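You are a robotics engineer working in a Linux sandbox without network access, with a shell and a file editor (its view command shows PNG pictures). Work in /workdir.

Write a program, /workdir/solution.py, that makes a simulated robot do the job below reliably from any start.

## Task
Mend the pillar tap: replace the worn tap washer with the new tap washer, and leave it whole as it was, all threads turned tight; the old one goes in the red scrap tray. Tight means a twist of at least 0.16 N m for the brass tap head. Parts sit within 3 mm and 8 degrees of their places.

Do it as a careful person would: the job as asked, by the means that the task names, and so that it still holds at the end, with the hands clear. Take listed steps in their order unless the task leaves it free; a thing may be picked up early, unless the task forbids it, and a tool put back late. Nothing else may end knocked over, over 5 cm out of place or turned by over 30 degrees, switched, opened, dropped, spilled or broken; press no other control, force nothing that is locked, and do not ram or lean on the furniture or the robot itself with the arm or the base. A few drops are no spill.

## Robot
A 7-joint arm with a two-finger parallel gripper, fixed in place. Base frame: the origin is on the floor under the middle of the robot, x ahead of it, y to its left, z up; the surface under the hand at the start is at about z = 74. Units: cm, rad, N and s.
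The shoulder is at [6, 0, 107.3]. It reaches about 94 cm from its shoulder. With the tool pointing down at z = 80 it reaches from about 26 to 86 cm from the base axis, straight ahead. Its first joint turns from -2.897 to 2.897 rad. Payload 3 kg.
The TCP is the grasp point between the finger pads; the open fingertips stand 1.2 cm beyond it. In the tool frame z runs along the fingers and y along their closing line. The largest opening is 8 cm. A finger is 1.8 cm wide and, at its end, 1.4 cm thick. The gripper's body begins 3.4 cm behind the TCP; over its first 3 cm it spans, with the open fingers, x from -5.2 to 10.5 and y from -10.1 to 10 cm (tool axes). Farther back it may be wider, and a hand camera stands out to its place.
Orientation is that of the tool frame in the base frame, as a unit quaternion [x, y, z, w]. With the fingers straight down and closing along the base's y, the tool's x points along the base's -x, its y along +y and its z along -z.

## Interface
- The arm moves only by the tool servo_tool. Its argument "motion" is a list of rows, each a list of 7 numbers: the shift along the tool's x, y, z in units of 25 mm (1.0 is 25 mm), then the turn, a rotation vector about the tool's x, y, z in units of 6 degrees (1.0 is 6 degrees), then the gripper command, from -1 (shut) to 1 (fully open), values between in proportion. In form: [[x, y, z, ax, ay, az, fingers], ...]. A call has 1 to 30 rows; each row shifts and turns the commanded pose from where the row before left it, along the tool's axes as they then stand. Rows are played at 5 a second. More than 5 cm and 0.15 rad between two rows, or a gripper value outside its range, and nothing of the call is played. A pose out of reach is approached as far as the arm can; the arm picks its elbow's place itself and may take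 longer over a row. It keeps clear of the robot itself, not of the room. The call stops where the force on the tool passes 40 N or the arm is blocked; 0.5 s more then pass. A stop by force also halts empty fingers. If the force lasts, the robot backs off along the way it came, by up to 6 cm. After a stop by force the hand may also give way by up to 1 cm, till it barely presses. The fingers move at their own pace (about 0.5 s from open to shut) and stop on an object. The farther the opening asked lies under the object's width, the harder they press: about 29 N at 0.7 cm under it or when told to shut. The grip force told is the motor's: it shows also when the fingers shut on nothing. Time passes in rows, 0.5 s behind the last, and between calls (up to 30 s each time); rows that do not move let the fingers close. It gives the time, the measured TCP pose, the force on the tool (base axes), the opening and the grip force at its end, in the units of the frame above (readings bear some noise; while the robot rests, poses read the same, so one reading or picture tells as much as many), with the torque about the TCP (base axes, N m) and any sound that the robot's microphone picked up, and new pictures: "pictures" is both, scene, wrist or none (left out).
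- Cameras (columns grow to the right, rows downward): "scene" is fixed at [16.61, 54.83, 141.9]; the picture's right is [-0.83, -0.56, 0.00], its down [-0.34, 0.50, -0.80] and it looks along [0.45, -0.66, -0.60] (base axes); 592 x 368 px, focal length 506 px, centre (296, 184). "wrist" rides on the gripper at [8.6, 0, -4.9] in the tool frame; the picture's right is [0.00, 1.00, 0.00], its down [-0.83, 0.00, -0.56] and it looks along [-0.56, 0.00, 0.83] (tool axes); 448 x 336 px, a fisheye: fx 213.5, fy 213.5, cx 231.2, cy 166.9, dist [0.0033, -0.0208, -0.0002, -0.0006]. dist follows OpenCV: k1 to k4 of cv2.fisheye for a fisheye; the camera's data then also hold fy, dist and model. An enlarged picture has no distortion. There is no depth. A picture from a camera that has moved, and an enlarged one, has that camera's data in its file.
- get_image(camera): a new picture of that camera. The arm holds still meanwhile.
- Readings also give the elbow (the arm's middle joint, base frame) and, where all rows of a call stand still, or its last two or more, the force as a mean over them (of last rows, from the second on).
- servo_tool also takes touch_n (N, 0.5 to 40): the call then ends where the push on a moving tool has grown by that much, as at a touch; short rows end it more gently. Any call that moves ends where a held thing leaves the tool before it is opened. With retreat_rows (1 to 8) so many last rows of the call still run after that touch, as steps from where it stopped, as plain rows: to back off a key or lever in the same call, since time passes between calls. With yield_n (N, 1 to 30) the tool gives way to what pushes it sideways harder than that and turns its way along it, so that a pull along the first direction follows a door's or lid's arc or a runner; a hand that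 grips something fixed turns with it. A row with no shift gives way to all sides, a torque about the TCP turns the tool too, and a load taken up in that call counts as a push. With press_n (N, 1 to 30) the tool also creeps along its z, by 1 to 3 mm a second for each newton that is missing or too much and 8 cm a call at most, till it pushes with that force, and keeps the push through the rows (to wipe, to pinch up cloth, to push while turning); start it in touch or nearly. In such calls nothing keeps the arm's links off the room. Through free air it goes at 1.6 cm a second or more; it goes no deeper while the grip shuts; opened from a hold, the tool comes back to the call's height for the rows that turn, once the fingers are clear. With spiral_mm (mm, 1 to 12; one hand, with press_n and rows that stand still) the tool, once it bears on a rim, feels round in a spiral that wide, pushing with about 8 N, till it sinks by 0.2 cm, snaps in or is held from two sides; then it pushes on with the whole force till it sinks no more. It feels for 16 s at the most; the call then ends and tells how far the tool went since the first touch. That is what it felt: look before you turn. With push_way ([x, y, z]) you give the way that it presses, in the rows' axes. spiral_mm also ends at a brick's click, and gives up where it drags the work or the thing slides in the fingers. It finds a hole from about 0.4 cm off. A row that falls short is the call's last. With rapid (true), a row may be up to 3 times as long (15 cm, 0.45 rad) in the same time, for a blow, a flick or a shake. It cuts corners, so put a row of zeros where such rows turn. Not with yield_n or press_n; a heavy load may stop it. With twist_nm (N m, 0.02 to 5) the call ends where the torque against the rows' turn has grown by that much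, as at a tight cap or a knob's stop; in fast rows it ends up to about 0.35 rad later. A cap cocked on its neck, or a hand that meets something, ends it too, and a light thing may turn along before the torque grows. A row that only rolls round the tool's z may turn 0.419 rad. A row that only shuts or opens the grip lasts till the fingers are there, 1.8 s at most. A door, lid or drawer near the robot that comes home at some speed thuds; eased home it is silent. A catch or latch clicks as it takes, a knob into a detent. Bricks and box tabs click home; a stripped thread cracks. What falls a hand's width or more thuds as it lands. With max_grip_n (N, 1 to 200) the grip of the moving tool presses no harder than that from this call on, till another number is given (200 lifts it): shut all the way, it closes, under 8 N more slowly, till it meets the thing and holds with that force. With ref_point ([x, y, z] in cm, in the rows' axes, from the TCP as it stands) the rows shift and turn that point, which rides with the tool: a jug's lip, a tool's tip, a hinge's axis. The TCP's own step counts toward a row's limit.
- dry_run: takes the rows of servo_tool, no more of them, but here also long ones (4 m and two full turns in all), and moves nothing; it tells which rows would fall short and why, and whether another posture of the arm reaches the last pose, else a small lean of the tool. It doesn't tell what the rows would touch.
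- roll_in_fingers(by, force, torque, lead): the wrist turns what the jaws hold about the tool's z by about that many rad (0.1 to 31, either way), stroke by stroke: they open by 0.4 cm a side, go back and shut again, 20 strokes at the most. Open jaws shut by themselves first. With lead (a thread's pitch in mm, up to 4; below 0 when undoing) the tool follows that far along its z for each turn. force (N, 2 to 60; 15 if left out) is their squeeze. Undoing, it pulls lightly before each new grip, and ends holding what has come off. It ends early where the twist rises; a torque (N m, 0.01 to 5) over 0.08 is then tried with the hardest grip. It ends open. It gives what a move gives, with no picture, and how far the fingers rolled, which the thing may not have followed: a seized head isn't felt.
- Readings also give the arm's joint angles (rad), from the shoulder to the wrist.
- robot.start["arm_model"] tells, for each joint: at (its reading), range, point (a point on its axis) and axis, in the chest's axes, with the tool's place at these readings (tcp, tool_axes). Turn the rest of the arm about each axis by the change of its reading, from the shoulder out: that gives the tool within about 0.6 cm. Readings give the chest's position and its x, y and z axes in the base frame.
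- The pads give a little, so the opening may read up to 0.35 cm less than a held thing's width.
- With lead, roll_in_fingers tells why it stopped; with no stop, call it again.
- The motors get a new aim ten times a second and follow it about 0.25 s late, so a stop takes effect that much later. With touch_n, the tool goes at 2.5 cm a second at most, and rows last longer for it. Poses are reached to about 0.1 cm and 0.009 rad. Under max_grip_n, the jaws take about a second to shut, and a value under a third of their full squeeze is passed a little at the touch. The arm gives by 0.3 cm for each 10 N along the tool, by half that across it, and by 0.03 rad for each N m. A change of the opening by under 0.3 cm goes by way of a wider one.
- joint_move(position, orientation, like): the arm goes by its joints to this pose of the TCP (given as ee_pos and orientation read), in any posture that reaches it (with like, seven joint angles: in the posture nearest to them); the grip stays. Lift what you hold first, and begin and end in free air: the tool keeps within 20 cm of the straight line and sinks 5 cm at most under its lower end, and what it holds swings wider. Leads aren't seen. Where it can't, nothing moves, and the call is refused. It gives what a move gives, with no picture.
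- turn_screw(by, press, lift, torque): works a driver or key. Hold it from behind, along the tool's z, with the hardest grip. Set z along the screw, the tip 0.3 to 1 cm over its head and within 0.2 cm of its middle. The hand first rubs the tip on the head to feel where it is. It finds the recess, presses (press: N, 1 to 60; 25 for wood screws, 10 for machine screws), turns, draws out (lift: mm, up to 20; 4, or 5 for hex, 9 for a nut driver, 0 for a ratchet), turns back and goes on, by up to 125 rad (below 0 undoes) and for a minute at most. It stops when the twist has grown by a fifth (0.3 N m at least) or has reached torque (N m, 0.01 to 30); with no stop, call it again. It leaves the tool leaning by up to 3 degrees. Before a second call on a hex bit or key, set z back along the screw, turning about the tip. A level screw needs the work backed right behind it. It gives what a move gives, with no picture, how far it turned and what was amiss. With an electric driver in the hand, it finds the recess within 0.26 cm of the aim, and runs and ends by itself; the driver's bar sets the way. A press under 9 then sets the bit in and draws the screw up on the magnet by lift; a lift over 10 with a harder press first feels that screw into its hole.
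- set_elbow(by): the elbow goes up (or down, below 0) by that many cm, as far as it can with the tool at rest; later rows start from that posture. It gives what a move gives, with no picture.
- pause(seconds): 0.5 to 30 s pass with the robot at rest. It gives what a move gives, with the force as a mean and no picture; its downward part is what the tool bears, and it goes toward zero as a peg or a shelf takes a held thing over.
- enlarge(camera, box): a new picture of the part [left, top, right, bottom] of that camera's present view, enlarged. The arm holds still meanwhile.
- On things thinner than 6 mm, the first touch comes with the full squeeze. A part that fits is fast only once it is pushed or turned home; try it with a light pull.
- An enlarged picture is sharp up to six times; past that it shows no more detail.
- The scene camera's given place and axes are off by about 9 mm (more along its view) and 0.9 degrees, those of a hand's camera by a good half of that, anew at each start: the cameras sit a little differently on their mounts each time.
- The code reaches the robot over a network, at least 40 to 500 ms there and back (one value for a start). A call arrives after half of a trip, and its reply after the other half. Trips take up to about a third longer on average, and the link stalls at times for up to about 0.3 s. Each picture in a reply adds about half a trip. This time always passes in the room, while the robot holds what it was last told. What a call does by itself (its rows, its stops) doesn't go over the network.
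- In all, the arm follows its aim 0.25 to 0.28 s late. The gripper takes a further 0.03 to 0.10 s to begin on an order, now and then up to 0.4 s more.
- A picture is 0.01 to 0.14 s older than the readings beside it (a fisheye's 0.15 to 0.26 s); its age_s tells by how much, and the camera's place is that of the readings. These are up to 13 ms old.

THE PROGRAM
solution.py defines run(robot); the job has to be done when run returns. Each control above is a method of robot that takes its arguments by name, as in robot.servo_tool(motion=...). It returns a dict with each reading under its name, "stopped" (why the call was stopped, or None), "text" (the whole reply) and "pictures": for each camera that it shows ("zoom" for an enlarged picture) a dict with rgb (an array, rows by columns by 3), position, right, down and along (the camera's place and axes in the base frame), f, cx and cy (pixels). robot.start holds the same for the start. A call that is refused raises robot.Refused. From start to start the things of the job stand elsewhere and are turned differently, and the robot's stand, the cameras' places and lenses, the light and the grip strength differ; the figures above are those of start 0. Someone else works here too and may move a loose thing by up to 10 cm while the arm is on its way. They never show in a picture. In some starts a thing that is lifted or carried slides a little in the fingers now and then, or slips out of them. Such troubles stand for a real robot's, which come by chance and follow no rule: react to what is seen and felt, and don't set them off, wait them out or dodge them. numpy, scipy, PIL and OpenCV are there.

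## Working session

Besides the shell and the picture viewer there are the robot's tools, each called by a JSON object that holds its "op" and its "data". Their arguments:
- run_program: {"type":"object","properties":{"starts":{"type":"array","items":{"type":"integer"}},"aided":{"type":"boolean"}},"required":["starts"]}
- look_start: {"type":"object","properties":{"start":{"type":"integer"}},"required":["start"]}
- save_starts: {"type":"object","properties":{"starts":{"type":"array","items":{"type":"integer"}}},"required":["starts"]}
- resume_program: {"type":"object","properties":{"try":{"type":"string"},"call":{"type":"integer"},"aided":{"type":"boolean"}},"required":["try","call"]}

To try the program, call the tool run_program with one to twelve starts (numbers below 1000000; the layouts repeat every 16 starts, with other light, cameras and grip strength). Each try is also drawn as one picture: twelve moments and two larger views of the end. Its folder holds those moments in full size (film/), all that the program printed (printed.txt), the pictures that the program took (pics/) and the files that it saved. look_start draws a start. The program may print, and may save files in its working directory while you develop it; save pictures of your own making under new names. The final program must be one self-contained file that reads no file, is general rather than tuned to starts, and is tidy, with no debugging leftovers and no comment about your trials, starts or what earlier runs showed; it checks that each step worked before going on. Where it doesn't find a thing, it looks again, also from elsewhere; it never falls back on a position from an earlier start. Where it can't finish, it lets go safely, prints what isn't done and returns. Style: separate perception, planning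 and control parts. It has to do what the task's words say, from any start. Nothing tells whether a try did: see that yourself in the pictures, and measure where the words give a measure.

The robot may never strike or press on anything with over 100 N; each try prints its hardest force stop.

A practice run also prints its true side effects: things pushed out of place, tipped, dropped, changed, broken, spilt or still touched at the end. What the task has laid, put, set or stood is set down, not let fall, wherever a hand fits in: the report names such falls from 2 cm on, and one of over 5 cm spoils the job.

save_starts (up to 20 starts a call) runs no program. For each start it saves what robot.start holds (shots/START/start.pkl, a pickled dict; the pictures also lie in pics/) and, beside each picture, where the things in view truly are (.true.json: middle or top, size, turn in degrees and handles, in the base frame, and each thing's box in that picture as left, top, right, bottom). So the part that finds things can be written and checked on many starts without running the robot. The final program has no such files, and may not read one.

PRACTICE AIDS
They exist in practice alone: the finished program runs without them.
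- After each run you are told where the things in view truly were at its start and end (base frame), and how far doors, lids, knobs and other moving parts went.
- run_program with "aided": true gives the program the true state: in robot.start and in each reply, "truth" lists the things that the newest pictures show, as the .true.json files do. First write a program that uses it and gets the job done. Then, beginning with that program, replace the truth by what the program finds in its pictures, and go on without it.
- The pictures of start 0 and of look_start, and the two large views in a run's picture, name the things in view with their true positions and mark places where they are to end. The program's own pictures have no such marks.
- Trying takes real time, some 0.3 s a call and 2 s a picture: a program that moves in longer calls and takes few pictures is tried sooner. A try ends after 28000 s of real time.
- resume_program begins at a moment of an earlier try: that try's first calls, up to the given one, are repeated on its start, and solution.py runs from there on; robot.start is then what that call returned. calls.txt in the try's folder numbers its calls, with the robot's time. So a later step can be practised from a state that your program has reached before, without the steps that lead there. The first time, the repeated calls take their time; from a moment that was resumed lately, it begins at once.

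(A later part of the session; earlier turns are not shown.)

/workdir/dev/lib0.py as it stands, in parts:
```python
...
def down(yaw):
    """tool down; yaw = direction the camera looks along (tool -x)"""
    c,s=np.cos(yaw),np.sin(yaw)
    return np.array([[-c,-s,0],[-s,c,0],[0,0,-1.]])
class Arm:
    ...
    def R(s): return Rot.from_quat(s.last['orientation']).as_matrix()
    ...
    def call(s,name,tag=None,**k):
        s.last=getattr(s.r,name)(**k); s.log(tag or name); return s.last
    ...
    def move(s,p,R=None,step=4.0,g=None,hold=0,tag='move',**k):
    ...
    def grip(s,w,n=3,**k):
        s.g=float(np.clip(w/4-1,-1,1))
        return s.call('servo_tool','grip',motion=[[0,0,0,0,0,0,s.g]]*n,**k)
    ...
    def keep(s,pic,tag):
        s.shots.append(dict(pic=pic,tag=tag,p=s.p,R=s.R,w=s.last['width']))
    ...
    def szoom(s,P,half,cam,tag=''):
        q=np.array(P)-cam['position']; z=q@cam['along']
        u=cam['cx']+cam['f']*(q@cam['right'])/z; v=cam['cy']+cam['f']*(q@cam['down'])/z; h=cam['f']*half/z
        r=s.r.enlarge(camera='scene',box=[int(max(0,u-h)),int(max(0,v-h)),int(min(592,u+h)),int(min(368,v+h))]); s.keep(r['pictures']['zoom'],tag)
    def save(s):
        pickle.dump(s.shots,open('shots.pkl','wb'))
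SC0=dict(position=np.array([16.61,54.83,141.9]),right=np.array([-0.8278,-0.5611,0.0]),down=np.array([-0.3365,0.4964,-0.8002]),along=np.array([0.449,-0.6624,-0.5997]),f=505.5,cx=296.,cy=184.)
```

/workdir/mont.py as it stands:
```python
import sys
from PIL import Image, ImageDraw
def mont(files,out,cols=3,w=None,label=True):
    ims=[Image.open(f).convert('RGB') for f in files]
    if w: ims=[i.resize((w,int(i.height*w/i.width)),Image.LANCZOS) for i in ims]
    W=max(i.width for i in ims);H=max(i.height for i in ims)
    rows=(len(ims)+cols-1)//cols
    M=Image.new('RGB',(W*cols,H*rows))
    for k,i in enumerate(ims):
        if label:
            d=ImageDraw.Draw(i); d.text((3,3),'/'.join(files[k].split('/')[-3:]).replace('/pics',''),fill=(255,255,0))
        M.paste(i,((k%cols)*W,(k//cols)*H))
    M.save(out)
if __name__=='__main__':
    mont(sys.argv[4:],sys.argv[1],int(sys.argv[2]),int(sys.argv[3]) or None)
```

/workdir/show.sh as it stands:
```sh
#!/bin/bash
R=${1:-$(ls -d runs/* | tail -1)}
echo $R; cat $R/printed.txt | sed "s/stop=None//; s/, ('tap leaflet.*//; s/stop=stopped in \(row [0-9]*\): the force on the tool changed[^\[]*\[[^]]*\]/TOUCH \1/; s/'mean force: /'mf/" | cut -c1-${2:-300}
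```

{"op": "resume_program", "data": {"try": "008_start0", "call": 155, "aided": true}}

```text
start 0: the program ran to its end; ended at 370 s after 88 calls; force stops 0; side effects: none; picture: runs/009_start0/film.png
truly, at the start (base frame, cm): new tap washer middle [49.8, 14.9, 75.7], turned 68.0 degrees; brass tap head middle [66.8, 9.0, 85.1], turned -90.0 degrees; cross handle middle [66.8, 9.0, 88.2], turned -90.0 degrees; scrap tray top [53.3, 2.9, 74.4], turned -118.0 degrees; red scrap tray middle [53.3, 2.9, 74.9], turned -118.0 degrees; red seal middle [56.8, -25.5, 74.6], turned -90.0 degrees; trap body middle [68.2, -24.5, 77.6], turned 0.0 degrees
truly, at the end (base frame, cm): brass tap head middle [66.8, 9.0, 85.1], turned -30.0 degrees; cross handle middle [66.8, 9.0, 88.2], turned -90.0 degrees; worn tap washer middle [53.2, 2.8, 76.1], turned -90.0 degrees; scrap tray top [53.3, 2.9, 74.4], turned -118.0 degrees; red scrap tray middle [53.3, 2.9, 74.9], turned -118.0 degrees; tap leaflet middle [88.3, 1.8, 87.3], turned -78.0 degrees; trap body middle [68.2, -24.5, 77.6], turned 0.0 degrees; red seal middle [56.8, -25.5, 74.6], turned -90.0 degrees
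2] w=3.01 g=29.0 stop=None ['mean force: [1.91, 1.23, -0.58]']
push       t=355.8 p=[66.76  8.95 89.75] yaw=45.0 z=[0.002 0.001] F=[0.1, 2.1, -1.1] T=[0.03, 0.03, 0.01] w=3.01 g=28.9 stop=None ['mean force: [0.06, 2.0, -0.51]']
push       t=357.0 p=[66.78  8.97 89.5 ] yaw=45.0 z=[ 0.004 -0.   ] F=[0.6, 0.5, -0.2] T=[0.06, -0.02, 0.01] w=3.01 g=28.8 stop=None ['mean force: [0.21, 1.16, -0.08]']
push       t=358.2 p=[66.77  8.95 89.39] yaw=45.0 z=[ 0.004 -0.   ] F=[0.4, 0.9, 0.0] T=[0.0, 0.02, 0.0] w=3.01 g=28.8 stop=None ['mean force: [0.07, 0.55, -0.5]']
push       t=359.5 p=[66.74  8.95 89.34] yaw=45.0 z=[ 0.004 -0.   ] F=[1.1, 2.0, 0.3] T=[0.06, -0.07, 0.0] w=3.01 g=28.4 stop=None ['mean force: [1.65, 1.86, 0.32]']
push       t=360.7 p=[66.73  8.98 89.31] yaw=45.0 z=[ 0.004 -0.   ] F=[1.7, 2.1, 1.5] T=[0.05, -0.03, 0.05] w=3.01 g=29.0 stop=None ['mean force: [2.69, 1.9, 0.79]']
push       t=361.9 p=[66.8   9.04 89.18] yaw=45.0 z=[-0.002 -0.001] F=[0.8, 0.3, 4.2] T=[-0.03, 0.16, -0.01] w=3.01 g=28.4 stop=None ['mean force: [0.86, 1.43, 3.32]', 'heard: snap']
push       t=363.1 p=[66.81  9.04 89.18] yaw=45.0 z=[-0.002 -0.001] F=[-3.4, 1.5, 7.7] T=[0.03, 0.2, -0.04] w=3.01 g=28.6 stop=None ['mean force: [-2.88, 1.72, 7.07]']
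push       t=364.3 p=[66.8   9.04 89.18] yaw=45.0 z=[0. 0.] F=[0.2, 3.5, 6.4] T=[0.03, 0.2, 0.0] w=3.0 g=28.8 stop=None ['mean force: [-0.41, 3.07, 6.31]']
push       t=365.5 p=[66.8   9.04 89.18] yaw=45.0 z=[0.002 0.001] F=[-1.4, 2.1, 9.6] T=[0.04, 0.19, -0.07] w=3.0 g=28.4 stop=None ['mean force: [-1.47, 2.96, 10.38]']
   truth [('new tap washer', [66.8, 9.1, 82.9], 57.0, 0, [81.2, 84.6]), ('brass tap head', [66.8, 9.0, 85.1], -30.0, 0, [82.0, 88.2]), ('cross handle', [66.8, 9.0, 88.2], -90.0, 0, [87.2, 89.1]), ('worn tap washer', [53.2, 2.8, 76.1], -90.0, 0, [74.4, 77.8]), ('tap leaflet', [88.3, 1.8, 87.3], -78.0, 0, [74.0, 100.5])]
grip       t=367.9 p=[66.82  9.04 89.19] yaw=45.0 z=[-0.002 -0.001] F=[0.4, 0.0, 0.3] T=[0.0, 0.0, 0.03] w=4.99 g=0.1 stop=None ['mean force: [0.05, 0.23, 0.01]']
move       t=369.6 p=[66.63  9.05 95.35] yaw=45.1 z=[0. 0.] F=[-0.1, 0.7, -0.1] T=[0.01, 0.01, -0.02] w=4.99 g=0.0 stop=None []
   truth [('new tap washer', [66.8, 9.1, 82.9], 57.0, 0, [81.2, 84.6]), ('brass tap head', [66.8, 9.0, 85.1], -30.0, 0, [82.0, 88.2]), ('cross handle', [66.8, 9.0, 88.2], -90.0, 0, [87.2, 89.1]), ('worn tap washer', [53.2, 2.8, 76.1], -90.0, 0, [74.4, 77.8]), ('tap leaflet', [88.3, 1.8, 87.3], -78.0, 0, [74.0, 100.5])]
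```

```bash
cd /workdir; ./show.sh | grep -v '^back\|^grip' | sed "s/z=\[[^]]*\]//; s/('new tap washer[^)]*), //; s/, ('worn.*//"
```

```text
runs/009_start0
turn       t=249.4 p=[66.78  9.07 85.53] yaw=-59.5  F=[0.6, 3.2, 1.6] T=[-0.01, 0.02, -0.04] w=2.98 g=29.0  ['mf[0.67, 3.41, 0.93]']
   truth [('brass tap head', [66.8, 9.0, 85.6], -90.0, 0, [82.5, 88.7]), ('cross handle', [56.0, 24.0, 75.0], -90.0, 0, [74.0, 75.9])
turn       t=257.4 p=[66.69  9.21 85.48] yaw=-59.1  F=[-1.2, 6.5, -0.8] T=[0.18, 0.07, 0.06] w=2.98 g=29.1  ['mf[-1.59, 5.71, 0.15]']
   truth [('brass tap head', [66.8, 9.0, 85.6], 151.0, 0, [82.5, 88.7]), ('cross handle', [56.0, 24.0, 75.0], -90.0, 0, [74.0, 75.9])
turn       t=265.2 p=[66.76  9.08 85.45] yaw=-59.6  F=[0.6, 4.3, 0.2] T=[0.01, 0.0, 0.0] w=3.01 g=29.0  ['mf[0.54, 3.99, 0.16]']
   truth [('brass tap head', [66.8, 9.0, 85.5], 31.0, 0, [82.4, 88.6]), ('cross handle', [56.0, 24.0, 75.0], -90.0, 0, [74.0, 75.9])
turn       t=273.1 p=[66.72  9.19 85.41] yaw=-59.2  F=[4.1, 5.5, 0.4] T=[0.2, 0.12, -0.02] w=2.96 g=28.8  ['mf[4.23, 5.46, -0.2]']
   truth [('brass tap head', [66.8, 9.0, 85.4], -89.0, 0, [82.3, 88.5]), ('cross handle', [56.0, 24.0, 75.0], -90.0, 0, [74.0, 75.9])
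turn       t=281.0 p=[66.77  9.07 85.44] yaw=-59.6  F=[1.1, 3.4, 0.0] T=[-0.02, -0.01, 0.01] w=2.99 g=29.0  ['mf[1.37, 3.99, 0.2]']
   truth [('brass tap head', [66.8, 9.0, 85.4], 150.0, 0, [82.3, 88.5]), ('cross handle', [56.0, 24.0, 75.0], -90.0, 0, [74.0, 75.9])
turn       t=289.2 p=[66.73  9.15 85.44] yaw=-59.3  F=[-0.6, 6.0, -0.6] T=[0.19, 0.03, 0.0] w=2.99 g=28.9  ['mf[-0.15, 5.73, -0.07]']
   truth [('brass tap head', [66.8, 9.0, 85.3], 30.0, 0, [82.2, 88.4]), ('cross handle', [56.0, 24.0, 75.0], -90.0, 0, [74.0, 75.9])
turn       t=297.0 p=[66.74  9.11 85.41] yaw=-59.6  F=[1.5, 4.7, -0.4] T=[0.2, 0.13, -0.03] w=3.02 g=29.0  ['mf[1.18, 4.67, 0.08]']
   truth [('brass tap head', [66.8, 9.0, 85.3], -90.0, 0, [82.2, 88.4]), ('cross handle', [56.0, 24.0, 75.0], -90.0, 0, [74.0, 75.9])
turn       t=304.8 p=[66.76  9.08 85.39] yaw=-59.6  F=[-1.0, 2.5, 0.0] T=[0.2, 0.07, -0.03] w=2.98 g=28.9  ['mf[-0.95, 2.17, -0.14]']
   truth [('brass tap head', [66.8, 9.0, 85.2], 150.0, 0, [82.1, 88.3]), ('cross handle', [56.0, 24.0, 75.0], -90.0, 0, [74.0, 75.9])
turn       t=312.2 p=[66.72  9.15 85.48] yaw=-59.6  F=[-1.1, 5.3, -0.6] T=[-0.05, 0.01, -0.01] w=2.97 g=29.3  ['mf[-2.56, 6.34, 0.17]']
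   truth [('brass tap head', [66.8, 9.0, 85.1], 30.0, 0, [82.0, 88.2]), ('cross handle', [56.0, 24.0, 75.0], -90.0, 0, [74.0, 75.9])
turn       t=318.7 p=[66.7   8.99 85.48] yaw=17.7  F=[0.4, 0.6, -0.3] T=[-0.01, -0.01, 0.02] w=2.98 g=29.3 stop=stopped in row 6: the torque grew by the amount asked; the commanded pose is now the measured one ['stopped in row 6: the torque grew by the amount asked; the commanded po
pause      t=320.3 p=[66.7   8.99 85.48] yaw=17.7  F=[-0.2, -1.2, 0.0] T=[0.01, 0.0, -0.03] w=2.98 g=28.9  ['mf[-0.04, -0.28, 0.06]']
   truth [('brass tap head', [66.8, 9.0, 85.1], -13.0, 0, [82.0, 88.2]), ('cross handle', [56.0, 24.0, 75.0], -90.0, 0, [74.0, 75.9])
tight      t=321.7 p=[66.7   8.99 85.48] yaw=15.3  F=[0.8, -0.3, -0.1] T=[0.01, 0.0, 0.19] w=2.98 g=28.9  ['mf[0.23, 0.13, 0.17]']
tight      t=322.9 p=[66.69  9.   85.47] yaw=12.2  F=[0.3, -0.1, -0.2] T=[0.01, 0.02, 0.16] w=2.98 g=29.4  ['mf[-0.22, 0.4, 0.08]']
tight      t=324.1 p=[66.69  9.   85.47] yaw=9.4  F=[0.5, 0.2, 0.7] T=[-0.01, 0.0, 0.19] w=2.98 g=28.9  ['mf[0.41, -0.11, 0.14]']
tight      t=325.3 p=[66.69  9.01 85.47] yaw=6.2  F=[-1.7, 1.0, 1.7] T=[-0.02, 0.0, 0.26] w=2.98 g=29.2  ['mf[-2.5, 1.15, 2.48]']
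tight      t=326.5 p=[66.69  9.01 85.47] yaw=3.4  F=[-1.7, -0.5, 2.0] T=[-0.01, 0.01, 0.27] w=2.98 g=29.3  ['mf[-0.34, 0.7, 2.35]']
tight      t=327.7 p=[66.69  9.02 85.47] yaw=0.3  F=[-0.3, 0.6, -0.1] T=[0.02, 0.01, 0.2] w=2.98 g=29.0  ['mf[0.35, 0.59, 0.45]']
tight      t=328.9 p=[66.68  9.01 85.47] yaw=-1.8  F=[-3.7, -1.4, 1.2] T=[-0.01, -0.01, 0.76] w=2.99 g=29.0  ['mf[-1.65, -1.72, 0.75]']
   truth [('brass tap head', [66.8, 9.0, 85.1], -30.0, 0, [82.0, 88.2]), ('cross handle', [56.0, 24.0, 75.0], -90.0, 0, [74.0, 75.9])
move       t=332.3 p=[66.74  8.99 93.38] yaw=-3.3  F=[0.3, 0.1, -0.4] T=[-0.02, -0.01, 0.04] w=4.47 g=0.0  []
move       t=333.1 p=[66.75  8.99 93.48] yaw=0.2  F=[-0.4, 0.4, -0.8] T=[-0.02, 0.0, 0.01] w=4.47 g=0.1  []
move       t=335.3 p=[55.81 23.82 93.62] yaw=45.0  F=[0.2, 0.4, 0.2] T=[0.0, -0.01, -0.04] w=5.01 g=0.1  []
move       t=336.7 p=[56.08 23.68 79.41] yaw=44.9  F=[0.9, 0.7, 0.5] T=[0.01, 0.01, 0.01] w=5.01 g=0.0  []
move       t=338.7 p=[55.87 23.8  75.96] yaw=44.9  F=[-0.1, 0.5, -0.8] T=[0.0, -0.02, 0.0] w=5.01 g=0.0  []
move       t=341.9 p=[55.57 23.85 92.25] yaw=44.9  F=[0.6, -0.8, -0.4] T=[0.01, -0.02, -0.01] w=3.01 g=29.6  []
move       t=343.5 p=[66.9   9.32 92.6 ] yaw=45.0  F=[0.8, 0.4, -0.9] T=[-0.03, 0.03, -0.04] w=3.01 g=28.6  []
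move       t=345.9 p=[66.75  9.   90.63] yaw=45.0  F=[0.1, 0.2, -0.1] T=[0.03, 0.0, 0.01] w=3.01 g=28.7  []
   truth [('brass tap head', [66.8, 9.0, 85.1], -30.0, 0, [82.0, 88.2]), ('cross handle', [66.7, 9.0, 89.6], -90.0, 1, [88.6, 90.6])
push       t=347.3 p=[66.73  9.01 90.5 ] yaw=45.0  F=[-0.6, 0.6, -1.1] T=[0.04, 0.0, -0.01] w=3.01 g=28.7  ['mf[0.13, -0.05, -0.3]']
push       t=348.5 p=[66.72  9.   90.39] yaw=45.0  F=[-0.6, -0.4, -0.5] T=[-0.01, 0.02, -0.02] w=3.01 g=28.8  ['mf[0.08, 0.12, -0.28]']
push       t=349.8 p=[66.69  9.08 90.24] yaw=45.0  F=[0.3, 0.1, -0.4] T=[0.01, -0.01, 0.04] w=3.01 g=28.6  ['mf[0.2, 0.25, -0.68]']
push       t=351.0 p=[66.68  9.09 90.12] yaw=45.0  F=[-0.8, 0.0, -1.4] T=[0.05, 0.02, -0.02] w=3.01 g=28.8  ['mf[0.25, 0.05, -0.85]']
push       t=352.2 p=[66.69  9.08 89.99] yaw=45.0  F=[0.3, 0.0, -0.2] T=[0.0, 0.01, 0.0] w=3.01 g=28.8  ['mf[-0.52, 0.11, -0.75]']
push       t=353.4 p=[66.75  9.   89.89] yaw=45.0  F=[-0.1, -0.2, -0.1] T=[-0.01, -0.05, -0.01] w=3.01 g=29.2  ['mf[0.1, 0.14, -0.39]']
push       t=354.6 p=[66.72  8.99 89.88] yaw=45.0  F=[1.5, 1.3, -0.4] T=[0.01, 0.02, 0.02] w=3.01 g=29.0  ['mf[1.91, 1.23, -0.58]']
push       t=355.8 p=[66.76  8.95 89.75] yaw=45.0  F=[0.1, 2.1, -1.1] T=[0.03, 0.03, 0.01] w=3.01 g=28.9  ['mf[0.06, 2.0, -0.51]']
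push       t=357.0 p=[66.78  8.97 89.5 ] yaw=45.0  F=[0.6, 0.5, -0.2] T=[0.06, -0.02, 0.01] w=3.01 g=28.8  ['mf[0.21, 1.16, -0.08]']
push       t=358.2 p=[66.77  8.95 89.39] yaw=45.0  F=[0.4, 0.9, 0.0] T=[0.0, 0.02, 0.0] w=3.01 g=28.8  ['mf[0.07, 0.55, -0.5]']
push       t=359.5 p=[66.74  8.95 89.34] yaw=45.0  F=[1.1, 2.0, 0.3] T=[0.06, -0.07, 0.0] w=3.01 g=28.4  ['mf[1.65, 1.86, 0.32]']
push       t=360.7 p=[66.73  8.98 89.31] yaw=45.0  F=[1.7, 2.1, 1.5] T=[0.05, -0.03, 0.05] w=3.01 g=29.0  ['mf[2.69, 1.9, 0.79]']
push       t=361.9 p=[66.8   9.04 89.18] yaw=45.0  F=[0.8, 0.3, 4.2] T=[-0.03, 0.16, -0.01] w=3.01 g=28.4  ['mf[0.86, 1.43, 3.32]', 'heard: snap']
push       t=363.1 p=[66.81  9.04 89.18] yaw=45.0  F=[-3.4, 1.5, 7.7] T=[0.03, 0.2, -0.04] w=3.01 g=28.6  ['mf[-2.88, 1.72, 7.07]']
push       t=364.3 p=[66.8   9.04 89.18] yaw=45.0  F=[0.2, 3.5, 6.4] T=[0.03, 0.2, 0.0] w=3.0 g=28.8  ['mf[-0.41, 3.07, 6.31]']
push       t=365.5 p=[66.8   9.04 89.18] yaw=45.0  F=[-1.4, 2.1, 9.6] T=[0.04, 0.19, -0.07] w=3.0 g=28.4  ['mf[-1.47, 2.96, 10.38]']
   truth [('brass tap head', [66.8, 9.0, 85.1], -30.0, 0, [82.0, 88.2]), ('cross handle', [66.8, 9.0, 88.2], -90.0, 0, [87.2, 89.1])
move       t=369.6 p=[66.63  9.05 95.35] yaw=45.1  F=[-0.1, 0.7, -0.1] T=[0.01, 0.01, -0.02] w=4.99 g=0.0  []
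   truth [('brass tap head', [66.8, 9.0, 85.1], -30.0, 0, [82.0, 88.2]), ('cross handle', [66.8, 9.0, 88.2], -90.0, 0, [87.2, 89.1])
```

```bash
cd /workdir
cat > dev/e8.py <<'EOF'
def run(robot):
    a=Arm(robot)
    P=np.array([52,22,88.])
    a.move(P+[0,0,10]);
    for y in (0,-0.6,-1.2,-2.1):
        a.move(P,down(y),hold=2); a.szoom(P+[0,0,9],16,SC0)
    a.move(P,down(0.6),hold=2); a.szoom(P+[0,0,9],16,SC0)
    a.move(P,down(1.5),hold=2); a.szoom(P+[0,0,9],16,SC0)
    a.save()
EOF
cat dev/lib0.py dev/e8.py > solution.py
```

```text
(no output)
```

{"op": "run_program", "data": {"starts": [0], "aided": true}}

```text
start 0: the program ran to its end; ended at 19 s after 13 calls; force stops 0; side effects: none; picture: runs/010_start0/film.png
truly, at the start (base frame, cm): new tap washer middle [49.8, 14.9, 75.7], turned 68.0 degrees; brass tap head middle [66.8, 9.0, 85.1], turned -90.0 degrees; cross handle middle [66.8, 9.0, 88.2], turned -90.0 degrees; scrap tray top [53.3, 2.9, 74.4], turned -118.0 degrees; red scrap tray middle [53.3, 2.9, 74.9], turned -118.0 degrees; red seal middle [56.8, -25.5, 74.6], turned -90.0 degrees; trap body middle [68.2, -24.5, 77.6], turned 0.0 degrees
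truly, at the end (base frame, cm): new tap washer middle [49.8, 14.9, 75.7], turned 68.0 degrees; brass tap head middle [66.8, 9.0, 85.1], turned -90.0 degrees; scrap tray top [53.3, 2.9, 74.4], turned -118.0 degrees; red scrap tray middle [53.3, 2.9, 74.9], turned -118.0 degrees; tap leaflet middle [88.3, 1.8, 87.3], turned -78.0 degrees
move       t=2.4 p=[51.61 21.94 98.02] yaw=-0.0 z=[-0.002 -0.004] F=[-0.3, -0.1, -0.1] T=[0.0, -0.02, 0.02] w=7.99 g=0.0 stop=None []
move       t=4.0 p=[51.93 21.99 88.34] yaw=-0.0 z=[0. 0.] F=[0.3, -0.3, 0.2] T=[-0.01, 0.0, 0.0] w=7.99 g=0.1 stop=None ['mean force: [-0.11, 0.26, -0.7]']
move       t=6.2 p=[51.97 22.03 88.  ] yaw=-34.4 z=[0. 0.] F=[0.3, -0.3, 0.0] T=[-0.02, 0.04, 0.01] w=7.99 g=0.1 stop=None ['mean force: [-0.17, 0.25, 0.22]']
move       t=8.4 p=[51.88 21.98 88.07] yaw=-68.9 z=[0. 0.] F=[0.6, 0.1, 0.6] T=[0.01, 0.01, 0.0] w=7.99 g=0.0 stop=None ['mean force: [0.07, 0.25, -0.11]']
move       t=11.1 p=[51.99 22.   87.99] yaw=-120.3 z=[0. 0.] F=[-0.2, -0.6, 0.1] T=[-0.01, -0.02, 0.02] w=7.99 g=0.0 stop=None ['mean force: [-0.02, -0.24, 0.43]']
move       t=16.4 p=[51.97 22.01 88.04] yaw=34.6 z=[-0.001 -0.003] F=[-0.4, -1.0, 1.1] T=[0.02, 0.0, 0.03] w=7.99 g=0.1 stop=None ['mean force: [0.11, 0.02, -0.03]']
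move       t=19.0 p=[51.99 21.98 88.  ] yaw=85.9 z=[-0.002 -0.004] F=[0.2, -0.2, 0.4] T=[-0.01, 0.02, 0.03] w=7.99 g=0.1 stop=None ['mean force: [-0.18, 0.15, 0.35]']
```

```bash
cd /workdir; cat > tmp/g.py <<'EOF'
import pickle,numpy as np,cv2,itertools,sys
S=pickle.load(open('runs/010_start0/shots.pkl','rb'))
boxes=[((-3.2,3.2),(-10.2,10.2),(-11,-3.4)),((3,10.5),(-2.3,2.3),(-9.5,-3.4)),((-5.2,-3),(-3,3),(-9.5,-3.4)),((-.9,.9),(-5.4,5.4),(-3.4,1.2))]
out=[]
for s in S:
    p=s['pic']; im=cv2.resize(p['rgb'],None,fx=1.6,fy=1.6,interpolation=cv2.INTER_CUBIC)
    for b in boxes:
        C=np.array(list(itertools.product(*b)))@s['R'].T+s['p']-p['position']
        z=C@p['along']; uv=np.c_[p['cx']+p['f']*(C@p['right'])/z,p['cy']+p['f']*(C@p['down'])/z]*1.6
        for i in range(8):
            for k in(1,2,4):
                if not i&k: cv2.line(im,tuple(int(x) for x in uv[i]),tuple(int(x) for x in uv[i|k]),(255,255,0),1,cv2.LINE_AA)
    out.append(im[:,170:780])
cv2.imwrite('tmp/m.png',np.vstack([np.hstack(out[:3]),np.hstack(out[3:])])[...,::-1])
EOF
python3 tmp/g.py
```

```text
(no output)
```

View /workdir/tmp/m.png

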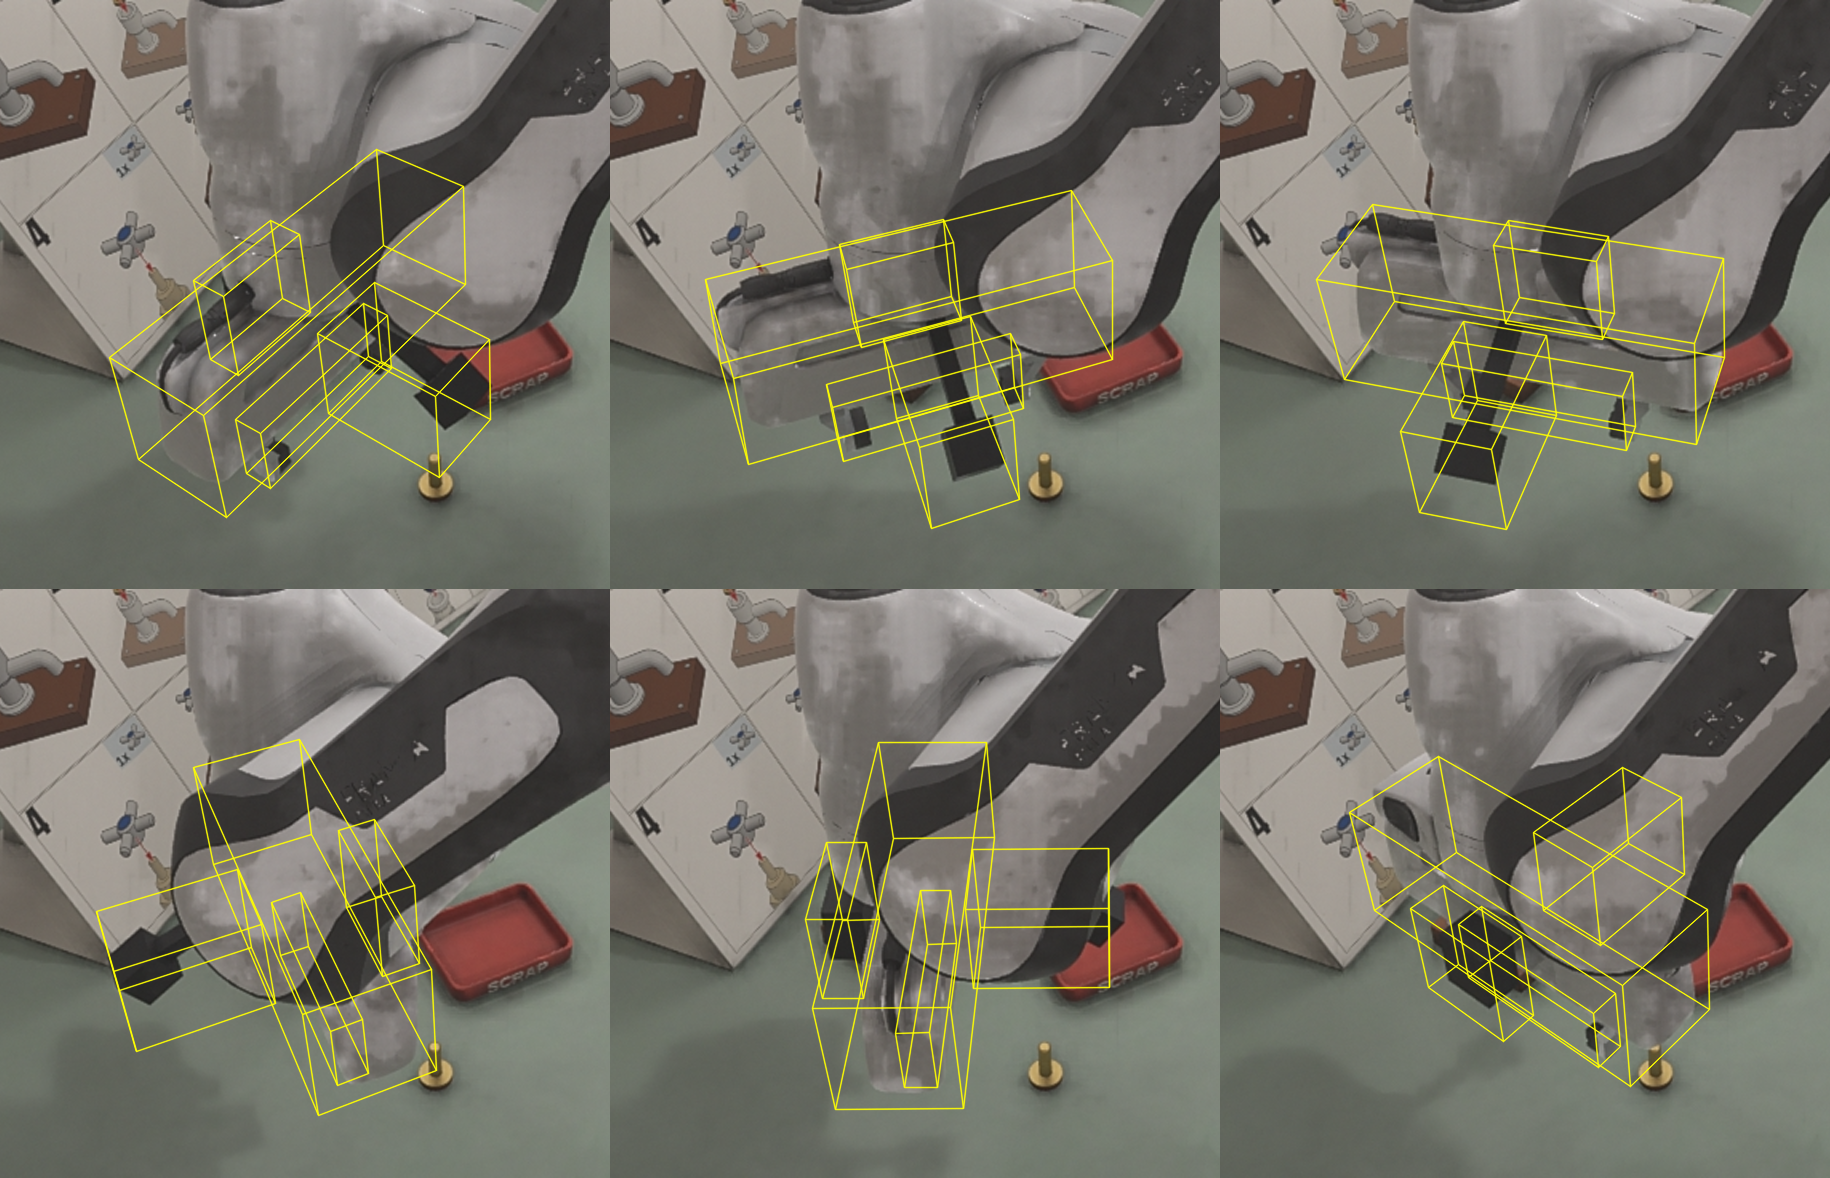

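```bash
cd /workdir; cat > tmp/c.py <<'EOF'
import pickle,numpy as np,cv2,json
from scipy.optimize import least_squares
from scipy.spatial.transform import Rotation as Rot
np.set_printoptions(precision=3,suppress=True)
c=json.load(open('runs/002_start0/pics/001_zoom.json'))
def hit(c,u,v,z):
    d=np.array(c['right'])*(u-c['cx'])/c['f']+np.array(c['down'])*(v-c['cy'])/c['f']+np.array(c['along']); p=np.array(c['position'])
    return p+d*(z-p[2])/d[2]
A,B,C=hit(c,222,348,74),hit(c,407,146,74),hit(c,35,110,100.5)
print(A,B,C,np.linalg.norm(A-B),C-A, np.linalg.norm(C-A))
S=pickle.load(open('runs/003_start0/shots.pkl','rb'))
obs=[]
for i in (2,4,5,6,11):
    p=S[i]['pic']; im=p['rgb'].astype(float)
    b=(im[...,2]-im[...,0])/(im.sum(2)+1)
    m=(b>0.12).astype(np.uint8)
    n,l,st,ce=cv2.connectedComponentsWithStats(m); k=1+np.argmax(st[1:,4])
    print(i,st[k],ce[k],p['f'],p['cx'],p['cy'],S[i]['box'])
    M=np.array([p['right'],p['down'],p['along']]).T
    obs.append((np.array(p['position']),M,p,ce[k],st[k,4]))
def res(x):
    r=[]
    for pos,M,p,uv,ar in obs:
        Mc=M@Rot.from_rotvec(x[3:6]).as_matrix(); q=Mc.T@(x[6:9]-pos-M@x[:3])
        r+=[p['cx']+p['f']*q[0]/q[2]-uv[0]-.5,p['cy']+p['f']*q[1]/q[2]-uv[1]-.5]
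    return np.r_[r,x[:3]/.5*.3,x[3:6]/.01*.3,(x[8]-89.1)*30]
o=least_squares(res,np.r_[np.zeros(6),66,9,89]); print(o.x,o.fun)
x=o.x
for pos,M,p,uv,ar in obs:
    Mc=M@Rot.from_rotvec(x[3:6]).as_matrix(); P=pos+M@x[:3]
    a=np.linspace(0,2*np.pi,100); q=(x[6:9]+np.c_[np.cos(a),np.sin(a),0*a]-P)@Mc
    print('radius',np.sqrt(ar/cv2.contourArea((p['f']*q[:,:2]/q[:,2:]).astype(np.float32))))
pickle.dump(x,open('tmp/cal0.pkl','wb'))
EOF
python3 tmp/c.py
```

```text
[75.911 19.559 74.   ] [ 83.978 -21.936  74.   ] [ 90.302  22.833 100.5  ] 42.27167794255234 [14.391  3.274 26.5  ] 30.332567989158363
2 [ 175  230   62   53 2564] [205.264 256.2  ] 739.3 232.6 293.4 [169, 89, 289, 209]
4 [ 174  223   60   44 2054] [203.87  244.719] 526.5 213.5 160.8 [155, 108, 314, 267]
5 [ 174  224   59   42 1911] [203.047 244.195] 499.4 213.7 152.7 [152, 109, 317, 273]
6 [ 173  224   58   41 1865] [201.984 244.265] 506.8 222.8 150.8 [150, 110, 313, 273]
11 [187 116  41  23 757] [206.885 126.749] 525.7 226.3 -79.8 [166, 199, 295, 329]
[ 0.448  0.461 -0.477 -0.003  0.002  0.001 66.729  9.047 89.1  ] [ 0.033 -0.141 -1.133  1.612  0.808 -0.403  0.277 -1.116  0.053  0.048
  0.269  0.276 -0.286 -0.09   0.046  0.017  0.003]
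radius 0.6825650044153151
radius 0.683642745819371
radius 0.6796338522049005
radius 0.6663522434462857
radius 0.6595537337397008
```

```bash
cd /workdir; ./show.sh runs/009_start0 | grep -v truth | head -24 | cut -c1-130; grep -h -o "stopped in[^']*'" runs/*/printed.txt | sort | uniq -c | cut -c1-250
```

```text
runs/009_start0
turn       t=249.4 p=[66.78  9.07 85.53] yaw=-59.5 z=[-0.003 -0.005] F=[0.6, 3.2, 1.6] T=[-0.01, 0.02, -0.04] w=2.98 g=29.0  ['mf[
grip       t=250.8 p=[66.78  9.07 85.54] yaw=-59.7 z=[-0.002 -0.008] F=[0.6, 0.1, 0.5] T=[-0.01, 0.0, -0.02] w=4.5 g=0.1  ['mf[0.3
back       t=253.0 p=[66.77  8.78 85.57] yaw=60.8 z=[ 0.001 -0.006] F=[0.0, 0.6, 0.3] T=[0.02, 0.01, 0.02] w=4.5 g=0.1  []
grip       t=254.2 p=[66.69  8.84 85.55] yaw=60.7 z=[-0.001 -0.005] F=[-2.0, 1.1, -0.2] T=[0.01, 0.02, -0.01] w=2.98 g=29.1  ['mf[
turn       t=257.4 p=[66.69  9.21 85.48] yaw=-59.1 z=[-0.003 -0.001] F=[-1.2, 6.5, -0.8] T=[0.18, 0.07, 0.06] w=2.98 g=29.1  ['mf[
grip       t=258.8 p=[66.69  9.21 85.48] yaw=-59.1 z=[-0.003 -0.001] F=[0.1, 0.7, -0.7] T=[0.02, 0.03, -0.02] w=4.49 g=0.0  ['mf[-
back       t=260.8 p=[66.84  8.92 85.53] yaw=61.2 z=[ 0.001 -0.006] F=[-0.3, 0.8, -0.6] T=[0.02, 0.0, -0.02] w=4.49 g=0.1  []
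grip       t=262.0 p=[66.77  8.98 85.51] yaw=60.7 z=[ 0.    -0.004] F=[-2.9, 0.7, 0.4] T=[0.03, 0.08, -0.04] w=3.01 g=29.2  ['mf[-
turn       t=265.2 p=[66.76  9.08 85.45] yaw=-59.6 z=[-0.001 -0.002] F=[0.6, 4.3, 0.2] T=[0.01, 0.0, 0.0] w=3.01 g=29.0  ['mf[0.54
grip       t=266.7 p=[66.76  9.08 85.45] yaw=-59.6 z=[-0.001 -0.002] F=[0.4, 0.1, 0.2] T=[-0.01, -0.02, 0.0] w=4.46 g=0.1  ['mf[-0
back       t=268.6 p=[66.82  8.84 85.5 ] yaw=60.9 z=[ 0.    -0.004] F=[-0.6, -1.2, 0.8] T=[0.01, -0.05, -0.01] w=4.46 g=0.1  []
grip       t=269.8 p=[66.7   8.88 85.49] yaw=60.6 z=[-0.001 -0.003] F=[-3.6, 1.0, 0.3] T=[0.02, 0.08, 0.01] w=2.96 g=29.1  ['mf[-2
turn       t=273.1 p=[66.72  9.19 85.41] yaw=-59.2 z=[0. 0.] F=[4.1, 5.5, 0.4] T=[0.2, 0.12, -0.02] w=2.96 g=28.8  ['mf[4.23, 5.46
grip       t=274.5 p=[66.72  9.19 85.41] yaw=-59.2 z=[0. 0.] F=[0.1, 0.3, -0.4] T=[0.01, 0.0, -0.02] w=4.47 g=0.0  ['mf[0.1, 0.19,
back       t=276.6 p=[66.81  8.95 85.49] yaw=60.9 z=[ 0.    -0.004] F=[-0.4, -0.2, -0.2] T=[0.02, 0.02, 0.0] w=4.47 g=0.0  []
grip       t=277.8 p=[66.78  8.98 85.49] yaw=60.8 z=[ 0.    -0.004] F=[-1.2, -0.2, 0.0] T=[0.02, 0.03, 0.02] w=2.99 g=28.2  ['mf[-
turn       t=281.0 p=[66.77  9.07 85.44] yaw=-59.6 z=[-0.001 -0.002] F=[1.1, 3.4, 0.0] T=[-0.02, -0.01, 0.01] w=2.99 g=29.0  ['mf[
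grip       t=282.4 p=[66.77  9.07 85.44] yaw=-59.7 z=[-0.001 -0.002] F=[-0.9, 0.8, -0.2] T=[-0.01, -0.02, -0.01] w=4.47 g=0.1  ['m
back       t=284.4 p=[66.84  8.94 85.5 ] yaw=60.9 z=[ 0.    -0.004] F=[0.3, -0.8, -0.3] T=[-0.02, -0.01, -0.02] w=4.47 g=0.0  []
grip       t=286.0 p=[66.71  8.9  85.51] yaw=60.4 z=[-0.002 -0.004] F=[-4.3, 0.6, 0.6] T=[0.01, 0.02, 0.03] w=2.99 g=28.8  ['mf[-2
turn       t=289.2 p=[66.73  9.15 85.44] yaw=-59.3 z=[0. 0.] F=[-0.6, 6.0, -0.6] T=[0.19, 0.03, 0.0] w=2.99 g=28.9  ['mf[-0.15, 5.
grip       t=290.6 p=[66.73  9.15 85.43] yaw=-59.4 z=[-0.001  0.003] F=[-0.5, 0.3, 0.1] T=[-0.04, -0.03, -0.01] w=4.47 g=0.0  ['mf
back       t=292.6 p=[66.79  8.95 85.44] yaw=60.8 z=[-0.001 -0.003] F=[0.5, 0.1, -0.2] T=[0.02, 0.02, 0.0] w=4.47 g=0.1  []
      2 stopped in row 10: the force on the tool changed by as much as was asked; the commanded pose now lies on the row'
      4 stopped in row 13: the force on the tool changed by as much as was asked; the commanded pose now lies on the row'
      2 stopped in row 26: the force on the tool changed by as much as was asked; the commanded pose now lies on the row'
      2 stopped in row 27: the force on the tool changed by as much as was asked; the commanded pose now lies on the row'
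      1 stopped in row 6: the torque grew by the amount asked; the commanded pose is now the measured one ['
      1 stopped in row 6: the torque grew by the amount asked; the commanded pose is now the measured one'
```

```bash
cd /workdir; cat > dev/aid1.py <<'EOF'
import itertools
BOX=[((-3.0,3.0),(-10.2,10.2),(-11,-3.4)),((3,11.6),(-2.1,2.1),(-9.5,-3.4)),((-5.3,-3),(-3,3),(-9.5,-3.4)),((-7,7),(-7,7),(-30,-11))]
def clearance(p,R,pts,w):
    q=(pts-p)@R; best=99
    for b in BOX+[((-.9,.9),(-w/2-2.6,w/2+2.6),(-3.4,1.2))]:
        b=np.array(b); d=np.linalg.norm(np.maximum(np.maximum(b[:,0]-q,q-b[:,1]),0),axis=1).min(); best=min(best,d)
    return best
def u(a): return np.array([np.cos(a),np.sin(a),0])
def Z(p,z): return np.array([p[0],p[1],z])
class Fail(Exception): pass
def run(robot):
    a=Arm(robot)
    try: job(a,robot)
    except Fail as e:
        print('FAIL',e); a.call('pause',seconds=2); look('scene'); look(); 
        a.move(Z(a.cp,96)); look()
    a.save()
def job(a,robot):
    global look
    K={}
    def upd(r,tag=''):
        for t in r.get('truth',[]):
            if 'centre' in t:
                o=K.get(t['name']); K[t['name']]=t
                if t['name'] in('new tap washer','worn tap washer','cross handle','brass tap head','red scrap tray') and (o is None or np.linalg.norm(np.array(o['centre'])-t['centre'])>.05 or o['tilt']!=t['tilt']):
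                    print('   TRUTH',tag,t['name'],t['centre'],t['yaw'],t['tilt'],'inhand',a.R.T@(np.array(t['centre'])-a.p))
            elif t['name']=='scrap tray': K['tray']=t
    def look(cam='wrist',tag=''):
        r=robot.get_image(camera=cam); a.keep(r['pictures'][cam],tag); a.shots[-1]['truth']=r['truth']; upd(r,tag)
    def zoom(P,h,tag):
        a.zoom(P,h,tag); a.shots[-1]['K']=dict(K)
    upd(robot.start)
    for c in('scene','wrist'): a.keep(robot.start['pictures'][c],'start')
    C=lambda n:np.array(K[n]['centre'])
    def mv(p,R=None,**k):
        a.move(p,R,**k)
        if a.last['stopped'] and not k.get('touch_n') and not k.get('twist_nm'): raise Fail(a.last['stopped'])
    def settle(p,R=None,tol=0.07):
        mv(p,R,step=.5)
        for i in range(3):
            e=p-a.p
            if np.linalg.norm(e)<tol: break
            a.cp=p-e*0.8; mv(p,tag='fix')
    def held(w):
        if abs(a.last['width']-w)>.25: raise Fail('not held')
    T=C('brass tap head'); f=np.radians(K['brass tap head']['yaw']+90); rad=np.arctan2(T[1],T[0])
    mv(Z(T-6*u(rad),106),down(rad)); look(tag='survey'); 
    for dy,z,off in((0,97,0),(1.0,93,0),(-1.0,93,0),(0,92,0)):
        mv(Z(T,z),down(rad+dy),hold=1); zoom(Z(T,87.5),4.5,'cap')
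        if dy: look(tag='survey')
    L=C('tap leaflet'); lf=np.radians(K['tap leaflet']['yaw']+90)
    pts=[Z(L,74)+u(lf)*(-8+14.5*s)+u(lf+np.pi/2)*t+[0,0,26.5*s] for s in np.linspace(0,1,16) for t in np.linspace(-21,21,22)]
    pts+=[Z(T,z)+2*u(t) for z in np.arange(75,85) for t in np.linspace(0,6.3,10)]
    pts+=[Z(T,z)+u(f-np.pi/2)*s+u(f)*t for z in(80,82,83.7) for s in np.arange(2,10) for t in(-1,1)]
    pts+=[Z(T,75.8)+u(f-np.pi/2)*s+u(f)*t for s in np.arange(-4.5,9.6) for t in np.arange(-4,4.1)]
    pts=np.array(pts); S=np.array(K['tray']['top']); W=C('new tap washer')
    spots=[]
    for k in range(2):
        best=None
        for r in np.arange(13,30,2.):
            for t in np.radians(np.arange(100,261,10)):
                P=T+r*u(f+t)
                if np.linalg.norm((P-S)[:2])<13 or np.linalg.norm((P-W)[:2])<12 or any(np.linalg.norm((P-q)[:2])<12 for q in spots) or np.hypot(*P[:2])>80 or (P-T)@u(f+np.pi/2)<-14: continue
                if min(clearance(Z(P,75.5),down(y),pts,5) for y in(f,f+.785))<2: continue
                if best is None or r<best[0]: best=(r,P)
        spots.append(best[1])
    PH,PK=spots
    def set_down(P,z,w):
        mv(Z(P,z+1.5)); held(w); mv(Z(P,z-.8),step=.15,touch_n=2.5,tag='set'); held(w)
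    def carry(P,R,w,name):
        z=a.cp[2]; held(w); look(tag='carry'); zoom(a.p+[0,0,-.5],3.6,'hand '+name); mv(Z(P,z),R,step=2.5); held(w); look(tag='carry')
    def approach(name,R,z,w):
        for i in range(3):
            P=C(name); mv(Z(P,92),R,g=w/4-1); mv(Z(P,z+5)); look(tag='appr')
            if np.linalg.norm((C(name)-P)[:2])<.3: break
        zoom(Z(P,z-1),4,'table '+name)
        settle(Z(P,z+1.5)); mv(Z(P,z),step=.5); look(tag='appr2')
        if np.linalg.norm((C(name)-P)[:2])>.5: raise Fail('moved late')
    # handle
    mv(Z(T,92),down(f+np.pi/4),g=.25); settle(Z(T,90.5)); mv(Z(T,88.8),step=.5); a.grip(0,n=3,max_grip_n=60); held(3)
    mv(Z(T,90.3),step=.25,tag='pull'); mv(Z(T,92.5),step=1); carry(PH,None,3,'handle'); set_down(PH,75.55,3); a.grip(5,n=1); mv(Z(PH,92))
    # head
    mv(Z(T,93),down(f+.6)); zoom(Z(T,86),3.5,'hex'); mv(Z(T,92),down(f-np.pi/3)); zoom(Z(T,86),3.5,'hex'); settle(Z(T,87)); mv(Z(T,85.15),step=.5)
    for k in range(6):
        z=85.15+.09*k
        if k: a.grip(4.6,n=1); mv(Z(T,z),down(f+np.pi/6),astep=.4); mv(Z(T,z),down(f-np.pi/3),astep=.4); settle(Z(T,z))
        a.grip(0,n=2); held(3)
        mv(Z(T,z+.045),down(f+np.pi/6),astep=.2,tag='undo'); mv(Z(T,z+.09),down(f+2*np.pi/3+(.3 if k==5 else 0)),astep=.2,tag='undo')
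    mv(a.cp+[0,0,.3],step=.1,hold=3,tag='pull')
    mv(Z(T,89.5),step=.6,hold=2); mv(a.cp,down(f),astep=.2); carry(PK,None,3,'head'); set_down(PK,77.05,3); a.grip(5,n=1); mv(Z(PK,84),step=2); mv(Z(PK,90))
    # worn washer
    mv(Z(T,89),down(f),g=-.4); look(); zoom(Z(T,83.5),3,'worn'); settle(Z(T,86.5)); mv(Z(T,84.5),step=.5); a.grip(0,n=3,max_grip_n=20); held(.8)
    mv(Z(T,88),step=.6); look('scene'); S=np.array(K['tray']['top'])
    def best_yaw(P,z,w):
        pk=np.array([Z(PK,zz)+1.5*u(t) for zz in(76,78,80.2) for t in range(6)])
        r=np.arctan2(P[1],P[0])
        return max(r+np.radians(np.arange(-90,121,10)),key=lambda y:min(clearance(Z(P,z),down(y),np.r_[pts,pk],w),3)-.2*abs(y-r))
    carry(S,down(best_yaw(S,77.7,2.4)),.8,'worn'); zoom(S,8,'tray'); S=np.array(K['tray']['top']); mv(Z(S,88)); set_down(S,77.7,.8); a.grip(2.4,n=1); mv(Z(S,90),step=2); look(); zoom(S,8,'tray2')
    # new washer
    W=C('new tap washer'); approach('new tap washer',down(best_yaw(W,77.3,2.4)),77.3,2.4); a.grip(0,n=3); held(.8); mv(Z(a.cp,88),step=2)
    carry(T,down(f),.8,'new'); settle(Z(T,86.9)); zoom(a.p+[0,0,-1.5],3.5,'over'); mv(Z(T,83.8),step=.12,touch_n=3,tag='insert'); a.grip(2.4,n=1); mv(Z(T,90),step=1); look(); zoom(Z(T,83.5),3,'seated')
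    if abs(C('new tap washer')[2]-82.9)>.15: raise Fail('washer not seated')
    # head
    y=np.radians(K['brass tap head']['yaw']+90); y=(y-f+np.pi/6)%(np.pi/3)-np.pi/6+f
    approach('brass tap head',down(y),77.1,5); a.grip(0,n=3,max_grip_n=60); held(3); mv(Z(a.cp,89.5),step=2); carry(T,down(f),3,'head')
    y0=f+2*np.pi/3+np.radians(ODD)
    mv(a.cp,down(y0),astep=.2); settle(Z(T,88.2)); mv(Z(T,85),step=.12,touch_n=4,tag='head'); look()
    z=a.p[2]; done=False
    for k in range(8):
        if k: a.grip(4.6,n=1); mv(Z(T,z),down(y0-np.pi/2),astep=.4); mv(Z(T,z),down(y0),astep=.4); settle(Z(T,z)); a.grip(0,n=2)
        for j in(1,2):
            z-=.045+(.08 if k==0 and j==1 else 0)
            mv(Z(T,z),down(y0-j*np.pi/2),astep=.15,twist_nm=.1,tag='screw')
            if a.last['stopped']: done=True; break
        if done: break
    look(); y=np.arctan2(-a.R[1,0],-a.R[0,0])
    for k in range(25):
        y-=np.radians(1.5); mv(a.cp,down(y),tag='tight')
        if a.last['wrist_torque'][2]>.4: break
    a.grip(5,n=1); look(); print('HEAD',K['brass tap head']); mv(Z(T,92),step=1.5)
    y=np.radians(K['cross handle']['yaw']+135); y=(y-f)%(np.pi/2)+f
    approach('cross handle',down(y),75.6,5); a.grip(0,n=3); held(3); mv(Z(a.cp,91.5),step=2); carry(T,down(f+np.pi/4),3,'handle'); settle(Z(T,90.2))
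    mv(Z(T,88.2),step=.1,touch_n=10,tag='push'); a.grip(5,n=1); mv(Z(T,96),step=1.5); look(); zoom(Z(T,87.5),4.5,'end'); print('DONE')
ODD=22
EOF
cat dev/lib0.py dev/aid1.py > solution.py
```

```text
(no output)
```

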